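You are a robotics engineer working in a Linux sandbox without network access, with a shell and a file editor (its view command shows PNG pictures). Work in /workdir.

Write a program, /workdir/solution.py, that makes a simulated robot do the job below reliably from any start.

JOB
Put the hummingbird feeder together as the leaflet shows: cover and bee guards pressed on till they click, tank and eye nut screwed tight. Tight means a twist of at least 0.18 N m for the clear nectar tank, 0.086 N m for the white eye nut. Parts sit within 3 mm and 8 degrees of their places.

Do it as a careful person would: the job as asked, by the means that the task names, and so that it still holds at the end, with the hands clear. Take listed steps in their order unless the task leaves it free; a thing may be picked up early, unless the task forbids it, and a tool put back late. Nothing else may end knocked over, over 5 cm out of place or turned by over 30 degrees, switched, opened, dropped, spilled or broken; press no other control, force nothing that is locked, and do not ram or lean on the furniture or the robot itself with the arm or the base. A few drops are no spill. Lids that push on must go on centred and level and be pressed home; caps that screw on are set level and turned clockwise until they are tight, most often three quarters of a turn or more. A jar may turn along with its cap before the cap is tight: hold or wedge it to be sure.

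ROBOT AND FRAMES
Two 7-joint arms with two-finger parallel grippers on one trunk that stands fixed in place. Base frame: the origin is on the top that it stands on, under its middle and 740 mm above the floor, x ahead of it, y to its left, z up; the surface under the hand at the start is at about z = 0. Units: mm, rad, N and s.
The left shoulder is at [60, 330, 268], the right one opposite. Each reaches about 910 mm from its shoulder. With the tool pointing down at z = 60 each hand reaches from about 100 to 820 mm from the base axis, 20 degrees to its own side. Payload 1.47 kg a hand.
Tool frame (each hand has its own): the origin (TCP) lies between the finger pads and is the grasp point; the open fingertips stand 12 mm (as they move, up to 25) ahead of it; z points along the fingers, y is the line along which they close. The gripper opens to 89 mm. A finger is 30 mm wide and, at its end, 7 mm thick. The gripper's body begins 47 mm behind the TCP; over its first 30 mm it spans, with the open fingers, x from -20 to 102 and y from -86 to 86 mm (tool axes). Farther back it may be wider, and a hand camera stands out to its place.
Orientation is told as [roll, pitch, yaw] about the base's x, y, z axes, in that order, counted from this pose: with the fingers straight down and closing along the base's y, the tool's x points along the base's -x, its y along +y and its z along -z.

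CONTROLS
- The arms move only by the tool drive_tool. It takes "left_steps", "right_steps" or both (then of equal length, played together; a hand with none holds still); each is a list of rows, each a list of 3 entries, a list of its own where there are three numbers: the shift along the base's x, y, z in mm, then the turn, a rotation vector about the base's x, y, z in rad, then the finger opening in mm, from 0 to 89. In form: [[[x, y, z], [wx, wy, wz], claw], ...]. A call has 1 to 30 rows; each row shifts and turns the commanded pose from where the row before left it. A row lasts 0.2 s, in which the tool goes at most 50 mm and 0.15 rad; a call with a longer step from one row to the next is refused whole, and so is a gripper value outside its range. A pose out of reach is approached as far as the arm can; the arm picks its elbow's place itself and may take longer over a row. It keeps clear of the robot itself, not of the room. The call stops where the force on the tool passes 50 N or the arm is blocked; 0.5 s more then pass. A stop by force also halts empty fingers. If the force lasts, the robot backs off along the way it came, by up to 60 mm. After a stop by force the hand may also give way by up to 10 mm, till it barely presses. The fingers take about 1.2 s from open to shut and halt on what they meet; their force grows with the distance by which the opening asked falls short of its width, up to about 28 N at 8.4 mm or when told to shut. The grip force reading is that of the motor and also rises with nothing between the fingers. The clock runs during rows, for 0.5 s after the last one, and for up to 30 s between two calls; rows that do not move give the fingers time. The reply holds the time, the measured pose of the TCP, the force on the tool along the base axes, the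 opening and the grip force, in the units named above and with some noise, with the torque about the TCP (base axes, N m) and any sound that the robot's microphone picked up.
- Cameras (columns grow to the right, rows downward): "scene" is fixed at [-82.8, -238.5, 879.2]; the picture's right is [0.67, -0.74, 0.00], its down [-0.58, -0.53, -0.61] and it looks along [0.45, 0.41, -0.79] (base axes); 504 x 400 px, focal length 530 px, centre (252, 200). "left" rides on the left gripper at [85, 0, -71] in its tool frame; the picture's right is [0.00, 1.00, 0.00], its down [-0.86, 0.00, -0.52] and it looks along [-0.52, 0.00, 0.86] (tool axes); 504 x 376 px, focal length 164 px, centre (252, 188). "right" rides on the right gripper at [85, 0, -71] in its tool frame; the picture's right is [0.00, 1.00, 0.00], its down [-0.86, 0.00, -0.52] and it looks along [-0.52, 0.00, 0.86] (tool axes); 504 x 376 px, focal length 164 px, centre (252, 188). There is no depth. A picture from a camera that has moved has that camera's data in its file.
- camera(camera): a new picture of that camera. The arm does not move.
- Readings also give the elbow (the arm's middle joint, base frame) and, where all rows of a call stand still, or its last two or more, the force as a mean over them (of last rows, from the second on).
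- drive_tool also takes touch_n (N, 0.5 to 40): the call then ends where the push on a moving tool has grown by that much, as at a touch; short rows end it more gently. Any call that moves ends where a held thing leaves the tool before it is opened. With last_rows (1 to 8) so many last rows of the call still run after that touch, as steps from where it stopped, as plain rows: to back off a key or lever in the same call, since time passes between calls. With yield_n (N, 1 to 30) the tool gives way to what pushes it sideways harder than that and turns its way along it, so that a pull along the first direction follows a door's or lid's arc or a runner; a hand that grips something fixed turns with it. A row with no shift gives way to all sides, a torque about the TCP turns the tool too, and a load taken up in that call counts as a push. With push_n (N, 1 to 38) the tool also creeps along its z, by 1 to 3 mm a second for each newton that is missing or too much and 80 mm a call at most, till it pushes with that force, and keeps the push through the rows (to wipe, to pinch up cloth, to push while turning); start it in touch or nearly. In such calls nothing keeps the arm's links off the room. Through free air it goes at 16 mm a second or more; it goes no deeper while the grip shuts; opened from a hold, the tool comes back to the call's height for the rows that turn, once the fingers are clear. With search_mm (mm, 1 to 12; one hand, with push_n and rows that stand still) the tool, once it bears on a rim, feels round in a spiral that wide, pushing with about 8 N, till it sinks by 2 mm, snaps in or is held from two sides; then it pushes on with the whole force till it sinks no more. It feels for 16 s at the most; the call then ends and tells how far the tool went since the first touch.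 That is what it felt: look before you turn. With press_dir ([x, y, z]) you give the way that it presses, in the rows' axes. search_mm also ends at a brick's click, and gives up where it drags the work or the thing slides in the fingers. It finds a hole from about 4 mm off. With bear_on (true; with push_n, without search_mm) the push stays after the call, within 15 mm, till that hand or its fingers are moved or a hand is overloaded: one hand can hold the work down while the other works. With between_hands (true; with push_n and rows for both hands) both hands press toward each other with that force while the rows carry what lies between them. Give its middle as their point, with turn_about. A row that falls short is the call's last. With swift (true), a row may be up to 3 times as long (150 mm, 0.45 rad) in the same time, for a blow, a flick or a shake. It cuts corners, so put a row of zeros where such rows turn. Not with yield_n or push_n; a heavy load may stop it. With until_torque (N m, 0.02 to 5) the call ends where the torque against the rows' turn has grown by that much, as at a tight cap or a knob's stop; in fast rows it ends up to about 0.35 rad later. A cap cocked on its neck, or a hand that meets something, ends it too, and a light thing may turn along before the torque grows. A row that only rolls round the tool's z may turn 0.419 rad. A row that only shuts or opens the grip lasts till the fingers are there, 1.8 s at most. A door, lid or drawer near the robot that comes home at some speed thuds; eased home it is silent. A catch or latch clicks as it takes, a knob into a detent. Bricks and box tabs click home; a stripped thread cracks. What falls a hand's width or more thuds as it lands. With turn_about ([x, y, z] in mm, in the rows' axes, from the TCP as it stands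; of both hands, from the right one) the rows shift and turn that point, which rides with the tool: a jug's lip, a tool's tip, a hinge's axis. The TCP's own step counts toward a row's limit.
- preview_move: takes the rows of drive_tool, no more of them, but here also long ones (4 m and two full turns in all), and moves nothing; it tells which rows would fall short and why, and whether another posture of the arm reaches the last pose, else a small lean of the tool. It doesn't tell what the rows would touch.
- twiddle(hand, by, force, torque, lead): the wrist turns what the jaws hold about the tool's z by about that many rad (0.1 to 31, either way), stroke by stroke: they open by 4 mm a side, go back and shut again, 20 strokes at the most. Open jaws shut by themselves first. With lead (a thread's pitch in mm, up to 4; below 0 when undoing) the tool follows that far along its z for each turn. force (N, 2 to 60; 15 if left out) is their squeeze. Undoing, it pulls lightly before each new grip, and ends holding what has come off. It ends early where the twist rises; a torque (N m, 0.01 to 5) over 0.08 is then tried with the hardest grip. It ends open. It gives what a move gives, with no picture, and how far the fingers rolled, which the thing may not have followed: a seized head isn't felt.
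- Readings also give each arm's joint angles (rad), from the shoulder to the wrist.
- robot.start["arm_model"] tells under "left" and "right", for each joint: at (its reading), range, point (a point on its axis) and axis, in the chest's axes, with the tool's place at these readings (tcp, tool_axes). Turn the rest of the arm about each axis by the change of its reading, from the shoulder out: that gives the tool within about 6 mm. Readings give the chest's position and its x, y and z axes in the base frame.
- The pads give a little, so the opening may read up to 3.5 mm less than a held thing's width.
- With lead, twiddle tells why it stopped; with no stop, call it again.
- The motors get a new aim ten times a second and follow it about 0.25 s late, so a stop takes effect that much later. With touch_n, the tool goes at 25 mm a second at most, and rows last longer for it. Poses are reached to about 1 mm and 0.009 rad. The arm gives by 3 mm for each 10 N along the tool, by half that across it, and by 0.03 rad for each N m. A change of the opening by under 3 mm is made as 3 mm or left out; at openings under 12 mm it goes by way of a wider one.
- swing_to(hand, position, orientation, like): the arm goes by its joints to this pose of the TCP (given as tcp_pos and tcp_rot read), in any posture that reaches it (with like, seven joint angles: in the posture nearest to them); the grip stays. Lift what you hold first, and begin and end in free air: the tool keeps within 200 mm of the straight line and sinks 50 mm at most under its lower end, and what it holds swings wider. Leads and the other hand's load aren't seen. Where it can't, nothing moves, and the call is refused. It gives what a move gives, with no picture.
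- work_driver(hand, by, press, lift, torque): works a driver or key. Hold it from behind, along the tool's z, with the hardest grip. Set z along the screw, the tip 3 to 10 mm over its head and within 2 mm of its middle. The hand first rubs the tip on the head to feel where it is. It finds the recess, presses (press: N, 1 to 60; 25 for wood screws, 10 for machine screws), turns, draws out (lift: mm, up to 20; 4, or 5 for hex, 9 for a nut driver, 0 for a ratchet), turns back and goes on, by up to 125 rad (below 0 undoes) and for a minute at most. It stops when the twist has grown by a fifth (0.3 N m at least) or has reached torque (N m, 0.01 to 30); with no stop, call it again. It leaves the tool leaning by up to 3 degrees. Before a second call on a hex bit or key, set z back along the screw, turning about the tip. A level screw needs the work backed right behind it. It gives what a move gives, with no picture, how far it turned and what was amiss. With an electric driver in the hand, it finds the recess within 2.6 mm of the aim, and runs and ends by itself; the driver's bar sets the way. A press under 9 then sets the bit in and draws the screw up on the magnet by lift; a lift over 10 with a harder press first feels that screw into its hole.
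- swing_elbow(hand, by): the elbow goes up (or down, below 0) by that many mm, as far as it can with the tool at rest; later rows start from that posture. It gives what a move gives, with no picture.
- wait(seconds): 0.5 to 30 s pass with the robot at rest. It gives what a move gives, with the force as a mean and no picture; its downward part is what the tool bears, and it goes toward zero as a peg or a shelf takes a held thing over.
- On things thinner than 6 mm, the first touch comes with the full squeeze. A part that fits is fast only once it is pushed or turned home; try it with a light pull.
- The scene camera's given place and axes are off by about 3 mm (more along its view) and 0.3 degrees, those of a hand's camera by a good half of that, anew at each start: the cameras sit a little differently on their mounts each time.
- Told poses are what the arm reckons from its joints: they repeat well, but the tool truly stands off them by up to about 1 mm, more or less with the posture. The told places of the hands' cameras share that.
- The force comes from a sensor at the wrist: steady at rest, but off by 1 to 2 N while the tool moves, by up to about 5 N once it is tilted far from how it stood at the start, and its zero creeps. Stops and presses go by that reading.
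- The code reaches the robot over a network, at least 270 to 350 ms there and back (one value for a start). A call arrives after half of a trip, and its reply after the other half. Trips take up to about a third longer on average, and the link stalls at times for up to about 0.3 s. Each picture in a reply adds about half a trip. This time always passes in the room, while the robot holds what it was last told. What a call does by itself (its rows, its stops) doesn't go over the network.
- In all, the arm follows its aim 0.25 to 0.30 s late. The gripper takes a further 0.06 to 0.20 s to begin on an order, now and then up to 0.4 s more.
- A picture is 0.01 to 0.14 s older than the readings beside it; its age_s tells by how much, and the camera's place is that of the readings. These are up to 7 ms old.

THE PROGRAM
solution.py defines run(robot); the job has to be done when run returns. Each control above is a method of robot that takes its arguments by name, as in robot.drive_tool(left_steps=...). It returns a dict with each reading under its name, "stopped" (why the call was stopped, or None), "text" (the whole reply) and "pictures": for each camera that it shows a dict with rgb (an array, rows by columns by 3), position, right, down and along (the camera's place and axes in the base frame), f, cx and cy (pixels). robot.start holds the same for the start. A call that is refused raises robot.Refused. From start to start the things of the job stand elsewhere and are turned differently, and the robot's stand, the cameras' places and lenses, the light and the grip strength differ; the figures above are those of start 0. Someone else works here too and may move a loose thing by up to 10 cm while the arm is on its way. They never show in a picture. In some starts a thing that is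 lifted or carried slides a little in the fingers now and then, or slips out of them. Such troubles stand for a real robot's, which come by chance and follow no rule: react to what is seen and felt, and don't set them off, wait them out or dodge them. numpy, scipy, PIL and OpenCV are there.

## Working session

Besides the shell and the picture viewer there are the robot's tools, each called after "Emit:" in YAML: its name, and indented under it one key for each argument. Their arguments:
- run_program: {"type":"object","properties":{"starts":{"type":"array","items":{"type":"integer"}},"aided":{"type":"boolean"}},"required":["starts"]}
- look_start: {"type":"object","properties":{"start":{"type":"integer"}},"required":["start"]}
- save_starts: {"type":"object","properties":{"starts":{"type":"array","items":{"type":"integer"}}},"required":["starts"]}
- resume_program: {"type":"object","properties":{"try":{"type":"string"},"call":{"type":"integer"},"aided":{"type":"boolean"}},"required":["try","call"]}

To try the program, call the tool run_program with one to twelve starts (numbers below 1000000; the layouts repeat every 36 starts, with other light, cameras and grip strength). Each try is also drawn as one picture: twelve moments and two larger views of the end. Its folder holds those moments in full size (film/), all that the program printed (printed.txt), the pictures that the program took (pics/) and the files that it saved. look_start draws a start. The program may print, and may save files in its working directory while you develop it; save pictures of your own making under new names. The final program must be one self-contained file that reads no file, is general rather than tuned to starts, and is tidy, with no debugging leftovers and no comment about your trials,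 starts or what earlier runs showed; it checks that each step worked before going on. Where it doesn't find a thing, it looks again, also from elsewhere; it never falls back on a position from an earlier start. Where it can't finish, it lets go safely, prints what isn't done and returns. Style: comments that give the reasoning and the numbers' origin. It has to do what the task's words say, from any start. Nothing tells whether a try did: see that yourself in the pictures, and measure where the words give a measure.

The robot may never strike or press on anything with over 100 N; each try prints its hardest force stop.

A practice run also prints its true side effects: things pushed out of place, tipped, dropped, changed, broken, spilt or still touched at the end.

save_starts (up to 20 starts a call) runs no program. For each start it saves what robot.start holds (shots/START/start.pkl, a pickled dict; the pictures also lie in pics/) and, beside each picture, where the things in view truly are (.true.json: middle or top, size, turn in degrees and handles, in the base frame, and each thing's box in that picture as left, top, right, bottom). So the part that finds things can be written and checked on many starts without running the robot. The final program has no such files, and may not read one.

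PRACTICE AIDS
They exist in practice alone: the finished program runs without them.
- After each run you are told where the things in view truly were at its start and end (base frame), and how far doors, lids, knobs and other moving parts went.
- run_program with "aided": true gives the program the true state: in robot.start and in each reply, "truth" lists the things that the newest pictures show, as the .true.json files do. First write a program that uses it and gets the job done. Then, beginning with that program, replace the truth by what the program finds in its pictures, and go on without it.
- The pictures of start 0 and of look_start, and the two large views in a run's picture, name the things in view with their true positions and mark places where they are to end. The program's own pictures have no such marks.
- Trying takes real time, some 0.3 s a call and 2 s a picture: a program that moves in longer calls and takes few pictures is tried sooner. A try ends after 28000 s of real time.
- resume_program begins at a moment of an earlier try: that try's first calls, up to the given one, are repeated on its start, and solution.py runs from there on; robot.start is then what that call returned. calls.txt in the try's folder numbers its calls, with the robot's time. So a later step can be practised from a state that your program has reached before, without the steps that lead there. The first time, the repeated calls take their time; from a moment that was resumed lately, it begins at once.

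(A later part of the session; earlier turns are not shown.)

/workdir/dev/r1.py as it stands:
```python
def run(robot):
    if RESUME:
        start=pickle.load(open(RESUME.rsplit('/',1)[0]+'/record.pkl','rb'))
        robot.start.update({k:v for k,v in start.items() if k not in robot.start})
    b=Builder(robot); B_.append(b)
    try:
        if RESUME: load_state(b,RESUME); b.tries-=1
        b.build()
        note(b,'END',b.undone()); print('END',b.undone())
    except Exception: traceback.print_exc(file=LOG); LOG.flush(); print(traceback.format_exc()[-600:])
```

```bash
cd /workdir; ls; wc -l src/*; cat dev/l.sh; cat mk.sh
```

```text
__pycache__
dev
mk.sh
mont.py
pics
runs
shots
solution.py
src
src_c5
start0
v
   194 src/10_geom.py
   196 src/20_parts.py
   222 src/30_robot.py
   380 src/40_vision.py
   275 src/45_scene.py
   101 src/50_rig.py
   440 src/60_plan.py
   167 src/70_move.py
   229 src/75_look.py
   699 src/80_job.py
     7 src/90_run.py
  2910 total
#!/bin/sh
# dev/l.sh RUN from to : log lines
awk -v a=$2 -v b=$3 '{n=$1; sub("#","",n); if (n+0>=a && n+0<=b) print}' /workdir/runs/$1/log.txt | sed 's/would fall short//; s/left hand/L/g; s/right hand/R/g' | cut -c1-${4:-200}
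#!/bin/sh
# ./mk.sh [runs/NNN_startS/state_CALL.pkl]   (dev build with logging)
cd /workdir && (cat src/[1-8]*.py dev/log.py; if [ -n "$1" ]; then echo "RESUME='/workdir/$1'"; else echo "RESUME=None"; fi; cat dev/r1.py) > solution.py && python3 -m py_compile solution.py
```

```bash
cd /workdir; cat src/80_job.py
```

```text
# ======================================================================================
# The job
# ======================================================================================

class Step:
    """One picture of the leaflet. seats: the part's poses on the cover. entry, lean: see Seat.
    proud: a part that first bears higher than this over its seat has missed the hole.
    press: the most (N) that it is pressed with in the grip to make it click.
    torque (N m), pitch: how tight it has to be screwed, and on what thread."""

    def __init__(self, kind, seats, entry, proud=3.5, lean=25 * DEG, press=0, torque=0.0, pitch=0.0):
        self.kind, self.seats, self.entry, self.proud, self.lean = kind, seats, entry, proud, lean
        self.press, self.torque, self.pitch = press, torque, pitch


def four_seats(radius, z):
    return [spin(EZ, k * PI / 2) @ pose((radius, 0, z)) for k in range(4)]


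# Heights are those at which the parts come to rest. Both threads are 9 mm long.
STEPS = [Step(COVER, [np.eye(4)], 10, 6, lean=40 * DEG, press=48),
         Step(PERCH, four_seats(SOCKET_AT, DECK), 13, lean=32 * DEG),
         Step(FLOWER, four_seats(TUBE_AT, DECK), 20),
         Step(GUARD, four_seats(TUBE_AT, DECK + 11.2), 9, press=22),
         Step(TANK, [pose(DECK * EZ)], 20, 12.5, torque=0.18, pitch=4.0),
         Step(HAT, [pose((DECK + TANK_TOP - 14) * EZ)], 61),
         Step(MOAT, [pose((DECK + TANK_TOP + 16) * EZ)], 33),
         Step(NUT, [pose((DECK + TANK_TOP + 38) * EZ)], 12, 12.5, torque=0.086, pitch=1.5)]
THREAD = 9.0

# The finished feeder's outline from above, perches included.
FOOTPRINT = np.concatenate([COVER.cloud] + [apply(S, PERCH.cloud) for S in STEPS[1].seats])[:, :2]
FOOTPRINT = FOOTPRINT[np.linalg.norm(FOOTPRINT, axis=1) > 64]
FOOTPRINT = FOOTPRINT[np.unique(np.round(FOOTPRINT / 3), axis=0, return_index=True)[1]]


def beside_feeder(thing, X):
    """How far, seen from above, a thing lies from the finished feeder with its cover at X."""
    cloud = apply(inv(X) @ thing.X, thing.kind.cloud)[:, :2]
    return float(cKDTree(FOOTPRINT).query(cloud)[0].min())


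def attempt(work, *arguments):
    """Whatever goes wrong in a piece of work, be it a refused call, leaves room for a new try."""
    try:
        work(*arguments)
    except Exception as trouble:
        print(f"Trouble: {trouble}.")


class Builder(Watcher):
    """Puts the feeder together."""

    def __init__(self, robot):
        super().__init__(robot)
        self.barred = []        # tool poses at which a grip has failed
        self.detours = 0        # how often the next part has been set down on its way
        self.yaw = 0.0          # that the cover is to get
        self.doubts = []        # what is fitted but not as it should be
        self.held_back = np.zeros(3)        # the sum of the shifts made under the present push

    # ---- What to do next -------------------------------------------------------------

    def base(self):
        """The basin, with or without its cover."""
        return self.feeder or self.find(BASIN)[0]

    def cover_pose(self):
        if self.feeder is not None:
            return self.feeder.X
        return pose(self.base().X[:3, 3] + COVER_SEAT * EZ, rot(EZ * self.yaw))

    def find(self, kind):
        """The loose parts of a kind, the best seen first; looks the table over if none is known."""
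        for turn in (0.0, 0.35, -0.35):
            if self.scene.loose(kind):
                break
            self.survey(turn)
        if not self.scene.loose(kind):
            raise Trouble(f"no {kind.name} is to be found")
        return sorted(self.scene.loose(kind), key=lambda t: -t.rating)

    def free_seats(self, step):
        if step.kind is COVER:
            return [] if self.feeder else step.seats
        taken = [t.seat for t in self.feeder_parts() if t.kind is step.kind]
        return [S for S in step.seats if all(norm((S - T)[:3, 3]) > 10 for T in taken)]

    def seats(self, step):
        X = self.cover_pose()
        return [Seat(step.kind, X @ S, step.entry, step.lean, step.torque > 0) for S in self.free_seats(step)]

    def strain(self, hand, points):
        """By how much places lie outside the ring in which an arm works most freely."""
        radius = np.linalg.norm((points - self.rig.arms[hand].shoulder)[..., :2], axis=-1)
        return np.maximum(np.abs(radius - 450) - 100, 0)

    def fitters(self):
        """The hand that reaches the feeder best, and the other if it does nearly as well."""
        strains = {hand: self.strain(hand, self.base().middle) for hand in HANDS}
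        hands = sorted(HANDS, key=strains.get)
        return hands[:1 + int(strains[hands[1]] < strains[hands[0]] + 50)]

    def clearance(self, places, without):
        """How far places lie from the things, and from the room kept round the feeder and the feet."""
        free = np.linalg.norm((places - self.base().middle)[:, :2], axis=1) - 130
        for thing in self.scene.things:
            if thing is not without:
                free = np.minimum(free, box_distances(thing.kind.box, apply(inv(thing.X), places))[0])
        for foot in [arm.shoulder for arm in self.rig.arms.values()] + [np.zeros(3)]:
            free = np.minimum(free, np.linalg.norm((places - foot)[:, :2], axis=1) - 200)
        return free

    def spots(self, kind, hand, count, without=None):
        """Free places on the table that this hand reaches, as does a hand that reaches the feeder."""
        scene, feeder = self.scene, self.base().middle
        x, y = (a.ravel() for a in np.meshgrid(np.arange(100, 800, 20.0), np.arange(-800, 800, 20.0)))
        places = np.c_[x, y, 0 * x]
        size = kind.radius if kind is not TANK else 30
        free = self.clearance(places, without)
        strain = self.strain(hand, places) + self.strain(self.fitters()[0], places)
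        cost = np.maximum(size + 90 - free, 0) + 0.5 * strain + 0.05 * np.linalg.norm(places - feeder, axis=1)
        out = []
        for margin, k in itertools.product((70, 25), np.argsort(cost)):     # from the table's edge
            if len(out) == count:
                break
            if (free[k] > size + 12 and scene.on_table(places[k], size + margin)
                    and all(norm(places[k] - p) > 70 for p in out)):
                out.append(places[k])
        return out

    def plan(self, thing, goals_for, hands=HANDS):
        """The cheapest plan of either hand; goals_for(hand) gives the goals."""
        best = None
        for hand in hands:
            goals = goals_for(hand)
            plan = goals and Planner(self.room(hand, thing), hand, thing.kind).plan(thing.X, goals, self.barred)
            if plan:
                plan.cost += 0.2 * (hand in self.aside) + 0.3 * (hand not in self.calibrated)
                best = plan if best is None or plan.cost < best.cost else best
        return best

    def plan_aside(self, thing, hands=HANDS):
        """A plan to a free place, lying as it is best fitted from, or else a step toward that."""
        kind, best = thing.kind, None
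        now = kind.lie_of(thing.X)[0]
        lies = sorted(range(len(kind.lies)), key=lambda k: (k > 0, k == now, -kind.lies[k] @ kind.lies[0]))
        for count in (3, 10):
            for k in lies:
                plan = self.plan(thing, lambda hand: [Spot(kind, kind.lies[k], xy)
                                                      for xy in self.spots(kind, hand, count, thing)], hands)
                if plan:
                    # Taking it once more will cost about 3.5. A mere change of place is no use
                    # twice in a row.
                    plan.cost += (k > 0) * (3.5 + (k == now) * (20 if self.detours % 2 else 6))
                    best = plan if best is None or plan.cost < best.cost else best
                if best and best.cost < 6:
                    return best
            if best:
                break
        return best

    def plan_for(self, thing, step, hands=HANDS):
        """Straight to a seat, unless that is awkward and setting the part down first is not."""
        direct = None
        if step:        # where setting it down hasn't brought it to a fitter, either hand will do
            for some in [self.fitters(), HANDS][:1 + thing.moved]:
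                direct = direct or self.plan(thing, lambda _: self.seats(step), [h for h in some if h in hands])
        if direct and direct.cost < 3 + self.tries:
            return direct
        aside = self.plan_aside(thing, hands)
        return aside if not direct or (aside and aside.cost + 1 < direct.cost) else direct

    # ---- Taking and letting go -------------------------------------------------------

    def fetch(self, kind, step, only=None):
        """Takes a part of that kind, for the step's seats if it can be, else for a free place.
        Gives the plan; None if the only part that was wanted has gone."""
        thing, looked = only, {}
        for _ in range(8):
            if thing in self.scene.things and (thing is only or thing in looked):
                things = [thing]
            elif only is not None:
                return None
            else:       # those nearest to the feeder would be in the way later
                things = self.find(kind)[:kind.count]
                things.sort(key=lambda t: norm(t.middle - self.base().middle))
            # The hand that has just looked at it has the first say.
            plans = ((t, looked.get(t) in HANDS and self.plan_for(t, step, [looked[t]]) or self.plan_for(t, step))
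                     for t in things)
            thing, plan = next(((t, p) for t, p in plans if p), (things[0], None))
            self.note("plan", kind.name, thing.X, plan)
            if plan is None:
                if looked.get(thing) == "afresh":
                    return self.fetch_neighbour(thing, step)
                # Its pose may be mistaken, and the grips that failed may have done so for that.
                looked[thing], thing.range, self.barred = "afresh", np.inf, []
                self.look_round(thing.middle)
            elif isinstance(plan.goal, Seat) and plan.hand not in self.calibrated:
                self.calibrate(plan.hand, self.base())
            elif looked.get(thing) == plan.hand:
                self.take(thing, plan)
                return plan
            else:
                before = thing.middle
                self.inspect(plan.hand, thing, plan.pick)
                looked[thing] = plan.hand if norm(thing.middle - before) < 25 else None
        raise Trouble(f"the {kind.name} could not be taken")

    def fetch_neighbour(self, thing, step):
        """Where the hand can't get at a part, it clears away the nearest other one."""
        def distance(t):
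            return box_distances(t.kind.box, apply(inv(t.X), thing.middle[None]))[0, 0]

        near = [t for kind in PARTS[1:] for t in self.scene.loose(kind) if t is not thing and distance(t) < 130]
        neighbour = step and next((t for t in sorted(near, key=distance) if self.plan_aside(t)), None)
        return self.fetch(neighbour.kind, None, neighbour) if neighbour else self.drag_out(thing)

    def drags(self, thing):
        """The ways to drag a part toward open table, best first: hand, tool pose on it, shift."""
        kind, cloud = thing.kind, apply(thing.X, thing.kind.cloud)
        planners, touches = [Planner(self.room(hand, thing), hand, kind) for hand in HANDS], []
        # Its top over its weight holds best; else a high point toward its rim has to do.
        for k in range(7):
            aim = apply(thing.X, kind.weight_at) + (k > 0) * 0.7 * kind.radius * level(k * PI / 3)
            top = cloud[(cloud[:, 2] - 0.3 * np.linalg.norm((cloud - aim)[:, :2], axis=1)).argmax()]
            touches += [(cost + (k > 0), p, T) for p in planners for cost, T in p.touches(top)]
        touches.sort(key=lambda touch: touch[0])
        room, ways = planners[0].room, np.array([60 * level(k * PI / 8) for k in range(16)])
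        least = min(room.gap(thing.X, kind.box), 3) - 1
        for way in ways[np.argsort(-self.clearance(thing.middle + ways, thing))]:
            if self.scene.on_table(thing.middle + way, kind.radius + 15) and all(
                    room.gap(shifted(thing.X, way * k / 4), kind.box) > least for k in range(1, 5)):
                free = ((planner.hand, T, way) for _, planner, T in touches
                        if planner.hand_cost([shifted(T, way * k / 3) for k in (1, 2, 3)], 0) < np.inf)
                yield from itertools.islice(free, 2)

    def drag_out(self, thing):
        """Where no grip reaches a part, the shut fingertips press on it lightly and draw it out;
        their rubber holds it better than the table does."""
        rig = self.rig
        for hand, T, way in itertools.islice(self.drags(thing), 6):
            rig.fingers(hand, 0)
            above = shifted(T, 20 * EZ)
            if self.visit(hand, above) and rig.in_reach(hand, rig.rows(hand, [T, shifted(T, way)])):
                rig.settle_at(hand, above, 1.0)
                if rig.drive(hand, [shifted(T, -5 * EZ)], mm=1.5, touch_n=3):
                    rig.play(hand, rig.slide(hand, way, 15), push_n=4, press_dir=[0, 0, -1])
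                self.rise(hand, above[2, 3])
                self.note("DRAG", thing.kind.name, hand, T, way)
                thing.range = np.inf
                return self.look_round(thing.middle + way / 2)
        raise Trouble(f"there is no way to take the {thing.kind.name}")

    def stand_off(self, kind, G, width):
        """How far back along its fingers the hand is free of a part that it holds at G."""
        nearest = apply(inv(G), kind.hull)[:, 2].min()
        return float(np.clip(tip_z(open_for(width)) - nearest + 6, 12, 45))

    def take(self, thing, plan):
        rig, hand, kind = self.rig, plan.hand, thing.kind
        rig.fingers(hand, open_for(plan.width))
        before = backed(plan.pick, self.stand_off(kind, plan.G, plan.width))
        if not self.visit(hand, before) or not rig.in_reach(hand, rig.rows(hand, [plan.pick, plan.lifted])):
            self.barred.append(plan.pick)
            raise Trouble(f"the {hand} hand can't get at the {kind.name}")
        rig.settle_at(hand, before)
        thing.range = np.inf        # from here on it may have been disturbed
        stopped = rig.drive(hand, [plan.pick], mm=4, touch_n=5)
        if not stopped:
            rig.settle_at(hand, plan.pick, 0.6)
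            rig.fingers(hand, 0)
        if stopped or not -4 < rig.opening(hand) - plan.width < 2:
            self.barred.append(plan.pick)
            rig.fingers(hand, open_for(plan.width))
            rig.drive(hand, [before])
            raise Trouble(f"the grip on the {kind.name} failed")
        # The pads centre the part and square it up; what is left of the hand's error stays.
        off = (inv(plan.pick) @ rig.tool(hand))[:3, 3]
        self.load = Load(hand, kind, plan.G @ pose(off * (1, 0, 1)), plan.width, thing.X)
< truncated lines 283-398 >
..."pop"):
                self.press_on_top(hand, thing)
        if step.press and not self.clicked():
            raise Trouble(f"the {name} did not click")
        if self.last_heard() == "pop":
            self.doubts.append(f"something came unclicked when the {name} was fitted")
        self.check_seat(hand, step, thing, inv(self.cover_pose()) @ rest)
        return True

    def slide_in(self, step, T):
        """Lowers the load into its seat, feeling for the hole if it bears on the rim."""
        rig, hand = self.rig, self.load.hand

        def is_in():
            return rig.tool(hand)[2, 3] - T[2, 3] <= step.proud or self.clicked()

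        if not self.lower(T, 10, 7):
            return False
        self.note("touch", step.kind.name, (rig.tool(hand) - T)[:3, 3])
        if rig.tool(hand)[2, 3] > T[2, 3] + step.entry + 1.5:
            self.load.slid = True       # that is higher than any rim, so it is held otherwise
        elif not is_in():
            rig.stand(hand, 3, push_n=9, search_mm=3, press_dir=[0, 0, -1])
            if not is_in():     # it may have found the hole and be jammed in it
                rig.drive(hand, [shifted(rig.tool(hand), 4 * EZ)])
                if not self.lower(T, 10, 7):
                    return False
            self.note("after search", (rig.tool(hand) - T)[:3, 3])
        return is_in()

    def caught(self):
        """Pulls lightly: a load that has caught brings the feeder's weight (1.8 N and more) with
        it, and is then set down again."""
        rig, load = self.rig, self.load
        rig.play(load.hand, rig.slide(load.hand, 7 * EZ, 3) + rig.still(load.hand, 3))
        extra = load.weight - rig.read(load.hand, "contact_force")[2]
        self.note("pull", extra)
        if extra > 0.9:
            rig.play(load.hand, rig.slide(load.hand, -6 * EZ, 4))
        return extra > 0.9

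    def last_heard(self):
        """A push fit snaps or clicks as it takes, and pops when it comes apart."""
        return (["nothing"] + re.findall("snap|click|pop", " ".join(self.rig.sounds)))[-1]

    def clicked(self):
        return self.last_heard() in ("snap", "click")

    def hold_back(self, hand, start):
        """Under load the arm creeps outward and would drag the feeder; this shift undoes that.
        The arm gives by 0.15 mm for each newton across the tool."""
        off = start - self.rig.tool(hand)[:3, 3] + 0.15 * self.rig.read(hand, "contact_force")
        shift = np.clip(off, -2, 2) * (1, 1, 0)
        self.held_back = self.held_back + shift
        return shift

    def relieve(self, hand):
        """Takes the push off, and those shifts with it, or the hand would spring on letting go."""
        rig, shift, self.held_back = self.rig, -self.held_back, np.zeros(3)
        if rig.read(hand, "contact_force")[2] > 5:
            rig.play(hand, rig.slide(hand, shift, 6), push_n=3, press_dir=[0, 0, -1])

    def press(self, hand, most):
        """Pushes harder and harder till the click is heard. Past the 38 N that push_n goes to,
        each mm that the arm is told to sink adds 2.2 N."""
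        rig, start = self.rig, self.rig.tool(hand)[:3, 3]
        for push in (15, 22, 28, 33, 38, 42, 45, 48):
            if self.clicked() or push > most:
                break
            back = self.hold_back(hand, start)
            if push <= 38:
                rig.play(hand, rig.slide(hand, back, 5), push_n=push, press_dir=[0, 0, -1])
            else:
                sink = np.clip((push - rig.read(hand, "contact_force")[2]) / 2.2, 0, 2.5)
                rig.play(hand, rig.slide(hand, back - sink * EZ, 2) + rig.still(hand, 2))
            self.note("press", push, rig.tool(hand)[:3, 3] - start, rig.read(hand, "contact_force"), rig.sounds)
        self.relieve(hand)

    def press_on_top(self, hand, thing):
        """The pads can't push as hard as the shut fingertips can."""
        rig, at = self.rig, self.rig.tool(hand)
        top = apply(thing.X, (0, 0, thing.kind.hull[:, 2].max()))
        T = turned(at, align(at[:3, 2], -EZ), at[:3, 3])
        T[:3, 3] = top + (tip_z(0) + 12) * EZ
        self.rise(hand, T[2, 3])
        rig.fingers(hand, 0)
        rig.drive(hand, [T])
        rig.settle_at(hand, T)
        if rig.drive(hand, [shifted(T, -20 * EZ)], mm=1.5, touch_n=5):      # else it isn't there
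            self.press(hand, 48)
        rig.play(hand, rig.slide(hand, 20 * EZ, 3))

    def roll(self, hand):
        return self.rig.arms[hand].polar(self.rig.tool(hand), self.rig.joints(hand))[3]

    def turn(self, hand, angle, row, shift=np.zeros(3), **options):
        """Turns the tool clockwise in rows of that many rad; gives the reason if it was stopped."""
        count = math.ceil(abs(angle) / row)
        rows = [[(shift / count).tolist(), [0, 0, -angle / count], 0]] * count
        return self.rig.play(hand, rows, **options)

    def screw(self, step, T):
        """Turns the load clockwise, stroke by stroke, till it is tight; T: the tool's pose then.
        False: it has not caught the thread, or was cocked and has been turned back."""
        rig, hand = self.rig, self.load.hand
        start, zeros = rig.tool(hand)[:3, 3], [rig.twist(hand)]
        length = 2 * PI * THREAD / step.pitch
        total, best = 0.0, 0.0
        for _ in range(30):
            if self.roll(hand) < -2.1 or not self.holds():
                if len(zeros) == 1 and not (self.holds() and self.caught()):
                    return False
                place = np.r_[start[:2], max(start[2] - total / length * THREAD, T[2, 3])]
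                zeros.append(self.regrip(place))
            before, zero = self.roll(hand), np.mean(zeros[-4:])
            # With so light a push the feeder turns along before harm is done.
            stopped = self.turn(hand, before + 2.5, 0.2, push_n=7, until_torque=0.6 * step.torque)
            twist = rig.twist(hand) - zero
            self.note("twist", twist, total + before - self.roll(hand), stopped is not None, rig.tool(hand)[:3, 3], rig.read(hand, "contact_force"))
            if stopped or twist > 0.6 * step.torque or total > 1.3 * length:
                best = max(best, self.tighten(hand, step.torque, zero))
            total += before - self.roll(hand)
            if best > step.torque and len(zeros) == 1 and rig.tool(hand)[2, 3] > T[2, 3] + THREAD / 2:
                self.turn(hand, -total - 0.3, 0.1)
                return False
            if best > 1.5 * step.torque or total > 1.8 * length:
                break
        if best < 1.1 * step.torque:
            self.doubts.append(f"the {step.kind.name} is not tight ({best:.2f} N m)")
        return True

    def tighten(self, hand, torque, zero):
        """Short turns, up to 1.5 times the twist asked for; gives the most that was reached.
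        The feeder is held by its friction on the table, 10 to 15 mm times the push. A hard push
        on its top can lever the cover off, so the push grows only when the twist doesn't."""
        rig, start = self.rig, self.rig.tool(hand)[:3, 3]
        best, push = 0.0, 90 * torque
        for count in range(24):
            if best > 1.5 * torque or self.roll(hand) < -2.6 or (count > 6 and best < 0.6 * torque):
                break
            self.turn(hand, 0.06, 0.015, self.hold_back(hand, start), push_n=min(push, 36))
            twist = rig.twist(hand) - zero
            self.note("tighten", twist, push, rig.tool(hand)[:3, 3] - start, rig.read(hand, "contact_force"))
            if 0.6 * torque < twist < best + 0.15 * torque:
                push += 12 * torque
            best = max(best, twist)
        self.relieve(hand)
        return best

    def regrip(self, place):
        """Lets go, winds the wrist back and grips again there; gives the torque sensor's zero."""
        rig, load, hand = self.rig, self.load, self.load.hand
        at, angle = rig.tool(hand), PI if load.kind.fold else 1.45 * PI
        at = turned(at, align(at[:3, 2], -EZ), at[:3, 3])
        again = pose(place, rot(angle * EZ) @ at[:3, :3])
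        # The fingers have to clear the nut's eye, and the palm the tank's stem.
        rig.asked[hand] = open_for(max(load.width, 29))
        up = [shifted(turned(at, a * EZ, at[:3, 3]), 8 * EZ) for a in (0, angle / 2, angle)]
        rig.play(hand, rig.still(hand, 1) + rig.rows(hand, up[:1])
                 + rig.rows(hand, up[1:], rad=0.4, start=up[0]) + rig.rows(hand, [again], start=up[-1]))
        rig.settle_at(hand, again, 1.0)
        zero = rig.twist(hand)
        rig.fingers(hand, 0)
        if not self.holds():
            self.lost = self.let_go().middle
            raise Trouble(f"the new grip on the {load.kind.name} failed")
        return zero

    def on_thread(self, step):
        """The part of a step that has been left standing on its thread, if any."""
        seat = self.cover_pose() @ step.seats[0]
        return next((t for t in self.scene.loose(step.kind) if step.torque and t.X[2, 2] > 0.98
                     and norm((t.X - seat)[:2, 3]) < 30 and abs((t.X - seat)[2, 3]) < 15), None)

    def go_on_screwing(self, step, thing):
        """Grips such a part where it stands, without lifting it."""
        hand = self.fitters()[0]
        self.measure_base(hand, None, apply(thing.X, thing.kind.hull)[:, 2].max() + 60)
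        self.inspect(hand, thing)
        plan = self.on_thread(step) and self.plan(thing, lambda _: self.seats(step), [hand])
        if plan:
            plan.lifted = plan.pick
            self.take(thing, plan)
            self.rig.sounds.clear()
            self.load.weight = 0.0
            if not self.make_fast(step, plan.rest):
                self.put_down()

    def check_seat(self, hand, step, thing, place):
        """Looks whether the part is in its seat; if not, it is looked for like a fallen one."""
        scene, kind = self.scene, step.kind
        if kind is COVER:
            scene.things.remove(self.base())
            thing.kind, thing.X, self.feeder = BOWL, upright(thing.X, COVER_SEAT), thing
        else:
            thing.seat, thing.X = place, self.feeder.X @ place
        top = max(apply(t.X, t.kind.hull)[:, 2].max() for t in self.feeder_parts())
        pictures = self.measure_base(hand, self.rig.tool(hand), top + 55)
        if kind is not COVER:
            others = [t for t in scene.things if t is not thing]
            X, found = fit(kind, thing.X, pictures, (2, 2, 4, 0.1, 0.1, 0.2), (4, 2, 1.5), others=others)
            overlap = scene.overlap(thing, pictures, 2)
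            self.note("seated", kind.name, (X - thing.X)[:3, 3], kind.turn_between(X, thing.X) / DEG, found, overlap)
            if found < 0.5 and overlap < 0.3 and not (step.press or step.torque):
                scene.things.remove(thing)
                self.lost = thing.middle
                raise Trouble(f"the {kind.name} is not in its seat")
        self.check_perches(pictures)
        self.tries, self.detours, self.barred = 0, 0, []

    def make_room(self, width, kinds=PARTS):
        """Moves away the parts that are within that width of where the feeder will be. Before
        the cover is on, it is first given the turn that keeps the feeder clearest of all else."""
        for _ in range(6):
            base = self.base()
            things = [t for t in self.scene.things
                      if t is not base and t.seat is None and t.kind is not COVER]
            if self.feeder is None:
                def crowding(yaw):
                    X = pose(base.X[:3, 3], rot(EZ * yaw))
                    return sum((1 if t.kind in PARTS else 3) * max(25 - beside_feeder(t, X), 0) ** 2
                               for t in things)
                self.yaw = min(np.arange(0, 90, 5) * DEG, key=crowding)
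            close = [t for t in things if t.kind in kinds and not t.moved
                     and beside_feeder(t, self.cover_pose()) < width]
            if not close:
                return
            plan = self.fetch(close[0].kind, None, close[0])
            if plan:
                self.put_down(plan)

    def advance(self, step):
        """One try at bringing one part of the step nearer to its seat."""
        if TANK in self.scene.missing():        # standing, it is tall enough to be in the arms' way
            self.find(TANK)
        if self.on_thread(step):
            return self.go_on_screwing(step, self.on_thread(step))
        if self.detours == 3:       # something may be in the hand's way at the seat
            self.detours += 1
            self.make_room(35)
        elif step.kind is COVER and self.tries < 3:
            self.make_room(10)
        elif step.kind is TANK and self.tries < 3:
            self.make_room(50, [HAT])       # tightening may swing the perches over it
            self.make_room(75, [MOAT, NUT])     # the fitted hat will keep the hand that far off
        plan = self.fetch(step.kind, step)
        if plan and isinstance(plan.goal, Seat):
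            self.fit_on(step, plan)
        elif plan:
            self.detours += 1
            self.put_down(plan)

    def recover(self):
        """After trouble: looks where a part has fallen, and frees the hands."""
        rig, load = self.rig, self.load
        if load is not None and not self.holds():
            self.load, self.lost = None, rig.tool(load.hand)[:3, 3]
        if self.lost is not None:
            near, self.lost = self.lost, None
            self.look_round(near)
        if self.load is not None:
            self.put_down()

    def next_step(self):
        return next((step for step in STEPS if self.free_seats(step)), None)

    def prepare(self):
        self.find_leaflet()
        self.get_ready()
        self.survey()

    def go_on(self):
        if self.scene.table is None:
            self.prepare()
        self.recover()
        self.advance(self.next_step())

    def free_hands(self):
        """Sets down what is still held, right where it is if there is no better place."""
        rig = self.rig
        if self.load is not None:
            attempt(self.recover)
        if self.load is not None:
            at = rig.tool(self.load.hand)
            rig.drive(self.load.hand, [shifted(at, -at[2, 3] * EZ)], mm=5, touch_n=3)
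            self.let_go()

    def build(self):
        """Gives up after 15 tries at one part, or when the arms have run into things thrice."""
        while self.next_step() and self.tries < 15 and self.bumps < 3:
            self.tries += 1
            attempt(self.go_on)
        attempt(self.free_hands)
        for hand in HANDS:
            attempt(self.step_aside, hand)

    def undone(self):
        """What is still to be done, in words."""
        if self.feeder is None:
            return ["the cover is not on the basin, and nothing is fitted to it"]
        return self.doubts + [f"{len(self.free_seats(step))} x {step.kind.name} not fitted"
                              for step in STEPS if self.free_seats(step)]
```

```bash
cd /workdir; sed -n 280,402p src/80_job.py
```

```text
        # The pads centre the part and square it up; what is left of the hand's error stays.
        off = (inv(plan.pick) @ rig.tool(hand))[:3, 3]
        self.load = Load(hand, kind, plan.G @ pose(off * (1, 0, 1)), plan.width, thing.X)
        for gone in self.scene.loose(kind) if kind.count == 1 else [thing]:
            self.scene.things.remove(gone)      # a second one of its kind was a mistake
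        self.move(hand, [plan.lifted], mm=11)

    def let_go(self):
        """Opens the fingers a little and draws them back; gives the part as it was left."""
        rig, load, self.load = self.rig, self.load, None
        thing = Thing(load.kind, rig.tool(load.hand) @ inv(load.G))
        thing.moved = True
        self.scene.things.append(thing)
        rig.fingers(load.hand, open_for(load.width))
        back = backed(rig.tool(load.hand), self.stand_off(load.kind, load.G, load.width))
        rig.drive(load.hand, [back], mm=15)
        return thing

    def lower(self, T, below, force):
        """Sinks till it bears with that force, at most so far below pose T; False if it doesn't."""
        rig, hand = self.rig, self.load.hand
        at = rig.tool(hand)
        stopped = rig.drive(hand, [shifted(at, (T[2, 3] - below - at[2, 3]) * EZ)], mm=1.5, touch_n=force)
        if stopped and "force on the tool changed" not in stopped:
            raise Trouble(f"setting the {self.load.kind.name} down was stopped ({stopped})")
        return bool(stopped)

    def bring_over(self, T, height):
        above = shifted(T, height * EZ)
        self.travel(self.load.hand, above)
        self.rig.settle_at(self.load.hand, above)

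    def rest_for(self, goals, like):
        """The best pose for the load at one of the goals; of equals, the one most like a pose."""
        load = self.load
        planner = Planner(self.room(load.hand), load.hand, load.kind, 0.0)
        rests = [planner.best_rest(goal, load.G, load.width, like=like) + (goal,) for goal in goals]
        cost, rest, goal = min(rests, key=lambda r: r[0], default=(np.inf, None, None))
        return rest, goal

    def free_rest(self):
        """Where the load can be left: lying as well as this grip allows, or else where it lay."""
        load, kind = self.load, self.load.kind
        places = self.spots(kind, load.hand, 8)
        lies = sorted(kind.lies, key=lambda d: Spot(kind, d, (0, 0)).lean(load.G) - (d is kind.lies[0]))
        back = [Seat(kind, load.origin, LIFT, twins=False)]
        for goals in [[Spot(kind, d, xy) for xy in places] for d in lies] + [back]:
            rest, goal = self.rest_for(goals, None)
            if rest is not None:
                return rest, goal
        raise Trouble(f"there is no place for the {kind.name}")

    def put_down(self, plan=None):
        """Sets the load down, once a look has shown that the place is still free."""
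        load, kind = self.load, self.load.kind
        for attempt in range(3):
            rest, goal = self.free_rest() if attempt or plan is None else (plan.rest, plan.goal)
            near, T = apply(rest, kind.middle), rest @ load.G
            pictures = self.look(load.hand, near * (1, 1, 0), 20, T[2, 3] + 60, T)
            self.scene.update(pictures, near, 150)
            rest, goal = self.rest_for([goal], rest)
            if rest is not None and (isinstance(goal, Seat) or self.room(load.hand).gap(rest, kind.box) > 5):
                drop = apply(rest, kind.hull)[:, 2].min()
                self.bring_over(rest @ load.G, goal.entry + 30 * load.astray)
                self.lower(rest @ load.G, 0 if drop > 0.2 else 5, 3)
                return self.let_go()
        raise Trouble(f"the {kind.name} could not be set down")

    # ---- Fitting ---------------------------------------------------------------------

    def measure_base(self, hand, like, height):
        """Looks at the feeder from that TCP height, and follows it if it has been moved."""
        for _ in range(3):
            base = self.base()
            mark = self.landmark() or base
            near = mark.middle
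            pictures = self.look(hand, near, mark.kind.radius, height - near[2], like, self.feeder_parts() + [base])
            if self.feeder is None:
                self.scene.update(pictures, near, 200, base)
                found = bool(self.scene.loose(BASIN))
            else:
                found = self.measure_feeder(pictures)
                if found:
                    self.scene.update(pictures, self.feeder.middle, 170)
            if found and norm((self.base().middle - near)[:2]) < 25:
                return pictures
        raise Trouble("the feeder is not to be found")

    def fit_on(self, step, plan):
        """Takes the load to its seat and makes it fast; where it won't go in, puts it down."""
        rig, load, hand, rest = self.rig, self.load, plan.hand, plan.rest
        for _ in range(3):
            before, T = self.cover_pose(), rest @ load.G
            self.measure_base(hand, T, T[2, 3] + step.entry + 35)
            rest, seat = self.rest_for(self.seats(step), self.cover_pose() @ inv(before) @ rest)
            # A part that is to be screwed has to sit squarely on the tool's axis.
            if rest is None or (self.tries < 6 and (load.astray or (load.slid and step.torque))):
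                break
            T = rest @ load.G
            self.bring_over(T, step.entry + 6)
            rig.sounds.clear()
            load.weight = rig.read(hand, "contact_force")[2]
            if (self.slide_in(step, T) or self.caught()) and self.make_fast(step, rest):
                return
            self.rise(hand, T[2, 3] + step.entry + 10)
            if load.slid:
                break
        self.put_down()

    def make_fast(self, step, rest):
        """Screws or presses the load home, lets go and checks it; False if it isn't on its thread."""
        hand, name = self.load.hand, step.kind.name
        if step.torque and not self.screw(step, rest @ self.load.G):
            return False
        self.press(hand, step.press)
        thing = self.let_go()
        # A pop while screwing is the cover's; a push down the feeder's axis clicks it on again.
        for _ in range(3):
            if (step.kind is GUARD and not self.clicked()) or (step.torque and self.last_heard() == "pop"):
                self.press_on_top(hand, thing)
        if step.press and not self.clicked():
            raise Trouble(f"the {name} did not click")
        if self.last_heard() == "pop":
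```

```bash
cd /workdir; dev/l.sh 037_start34 938 952 260; echo; dev/l.sh 037_start8 783 793 260
```

```text
938 dri r 3  p [143.0, 201.2, 101.1] r [ 0.81  0.05 -0.2 ] F [-0.4, -0.9, -0.6] Tz -0.02 op 88.5 sw 17 q7 -2.049 
939 cam r 
#939 1584s plan eye nut [164.3 314.2  14. ] yaw 162.6 tilt 102.6 None
940 dri r 1  p [143.1, 201.1, 100.8] r [ 0.8   0.05 -0.2 ] F [-0.3, -1.1, -0.3] Tz -0.01 op 0.0 sw 17 q7 -2.049 
941 pre r 
942 dri r 30  p [179.2, 288.8, 64.9] r [-0.88  0.07 -2.06] F [-1.6, -0.3, -0.1] Tz -0.11 op 0.0 sw -14 q7 -0.773 
943 dri r 1  p [170.7, 292.0, 61.8] r [-0.9   0.   -2.09] F [-1.5, -0.4, 0.0] Tz -0.11 op 0.0 sw -14 q7 -0.696 
944 pre r 
945 dri r 1  p [173.2, 291.7, 63.2] r [-0.9   0.   -2.09] F [-1.6, -0.6, -0.3] Tz -0.15 op 0.0 sw -14 q7 -0.695 
946 dri r 1  p [171.6, 290.8, 62.0] r [-0.9  -0.   -2.09] F [-1.3, -0.6, -0.1] Tz -0.13 op 0.0 sw -16 q7 -0.702 
947 dri r 17 {'touch_n': 3} p [172.0, 291.2, 42.4] r [-0.9   0.01 -2.1 ] F [-1.6, -0.5, 0.8] Tz -0.17 op 0.0 sw -15 q7 -0.735 ['stopped in row 17 (R): touch']
948 dri r 15 {'push_n': 4} p [225.7, 270.1, 20.1] r [-0.91  0.01 -2.09] F [-4.0, -0.5, 3.7] Tz -0.14 op 0.0 sw -16 q7 -0.791 
949 dri r 1  p [226.9, 268.0, 61.0] r [-0.9   0.01 -2.1 ] F [-1.6, -0.5, -0.3] Tz -0.14 op 0.0 sw -15 q7 -0.738 
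#949 1605s DRAG eye nut right [172.1 291.2  42.4] yaw 60.0 tilt 128.4 [ 55.43 -22.96   0.  ]
950 pre r 
951 dri r 10  p [203.9, 167.0, 128.9] r [-0.31 -0.26  3.05] F [-0.8, -0.6, 0.1] Tz -0.07 op 88.9 sw -9 q7 0.731 
952 cam r 

783 dri r 2  p [124.3, 165.6, 130.0] r [ 0.21 -0.34  0.87] F [0.6, -0.3, 0.1] Tz 0.08 op 88.7 sw 2 q7 -2.52 
784 cam r 
#784 1365s plan eye nut [112.6 205.7  14.2] yaw -57.6 tilt 103.6 None
785 dri r 1  p [124.3, 165.9, 129.5] r [ 0.21 -0.34  0.87] F [0.5, -0.8, 0.2] Tz 0.07 op 0.0 sw 2 q7 -2.524 
786 pre r 
787 dri r 10  p [126.9, 211.8, 66.6] r [ 0.4   0.   -0.01] F [0.2, -0.7, 0.2] Tz 0.03 op 0.0 sw 5 q7 -1.607 
788 pre r 
789 dri r 17 {'touch_n': 3} p [126.3, 211.9, 45.1] r [ 0.41 -0.    0.  ] F [0.7, -0.3, 1.2] Tz 0.05 op 0.0 sw 5 q7 -1.593 ['stopped in row 17 (R): touch']
790 dri r 15 {'push_n': 4} p [148.9, 156.4, 33.7] r [ 0.4  -0.    0.01] F [0.5, -0.6, 0.0] Tz 0.05 op 0.0 sw 6 q7 -1.665 
791 dri r 1  p [148.8, 155.8, 66.0] r [ 0.4 -0.   0. ] F [0.4, -0.8, 0.2] Tz 0.05 op 0.0 sw 6 q7 -1.696 
#791 1383s DRAG eye nut right [126.6 211.6  46.8] yaw 180.0 tilt 157.1 [ 22.96 -55.43   0.  ]
792 pre r 
793 dri r 4  p [206.1, 183.8, 130.2] r [ 0.4   0.03 -0.22] F [0.4, -0.8, -0.1] Tz 0.05 op 88.7 sw 4 q7 -1.607 
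```

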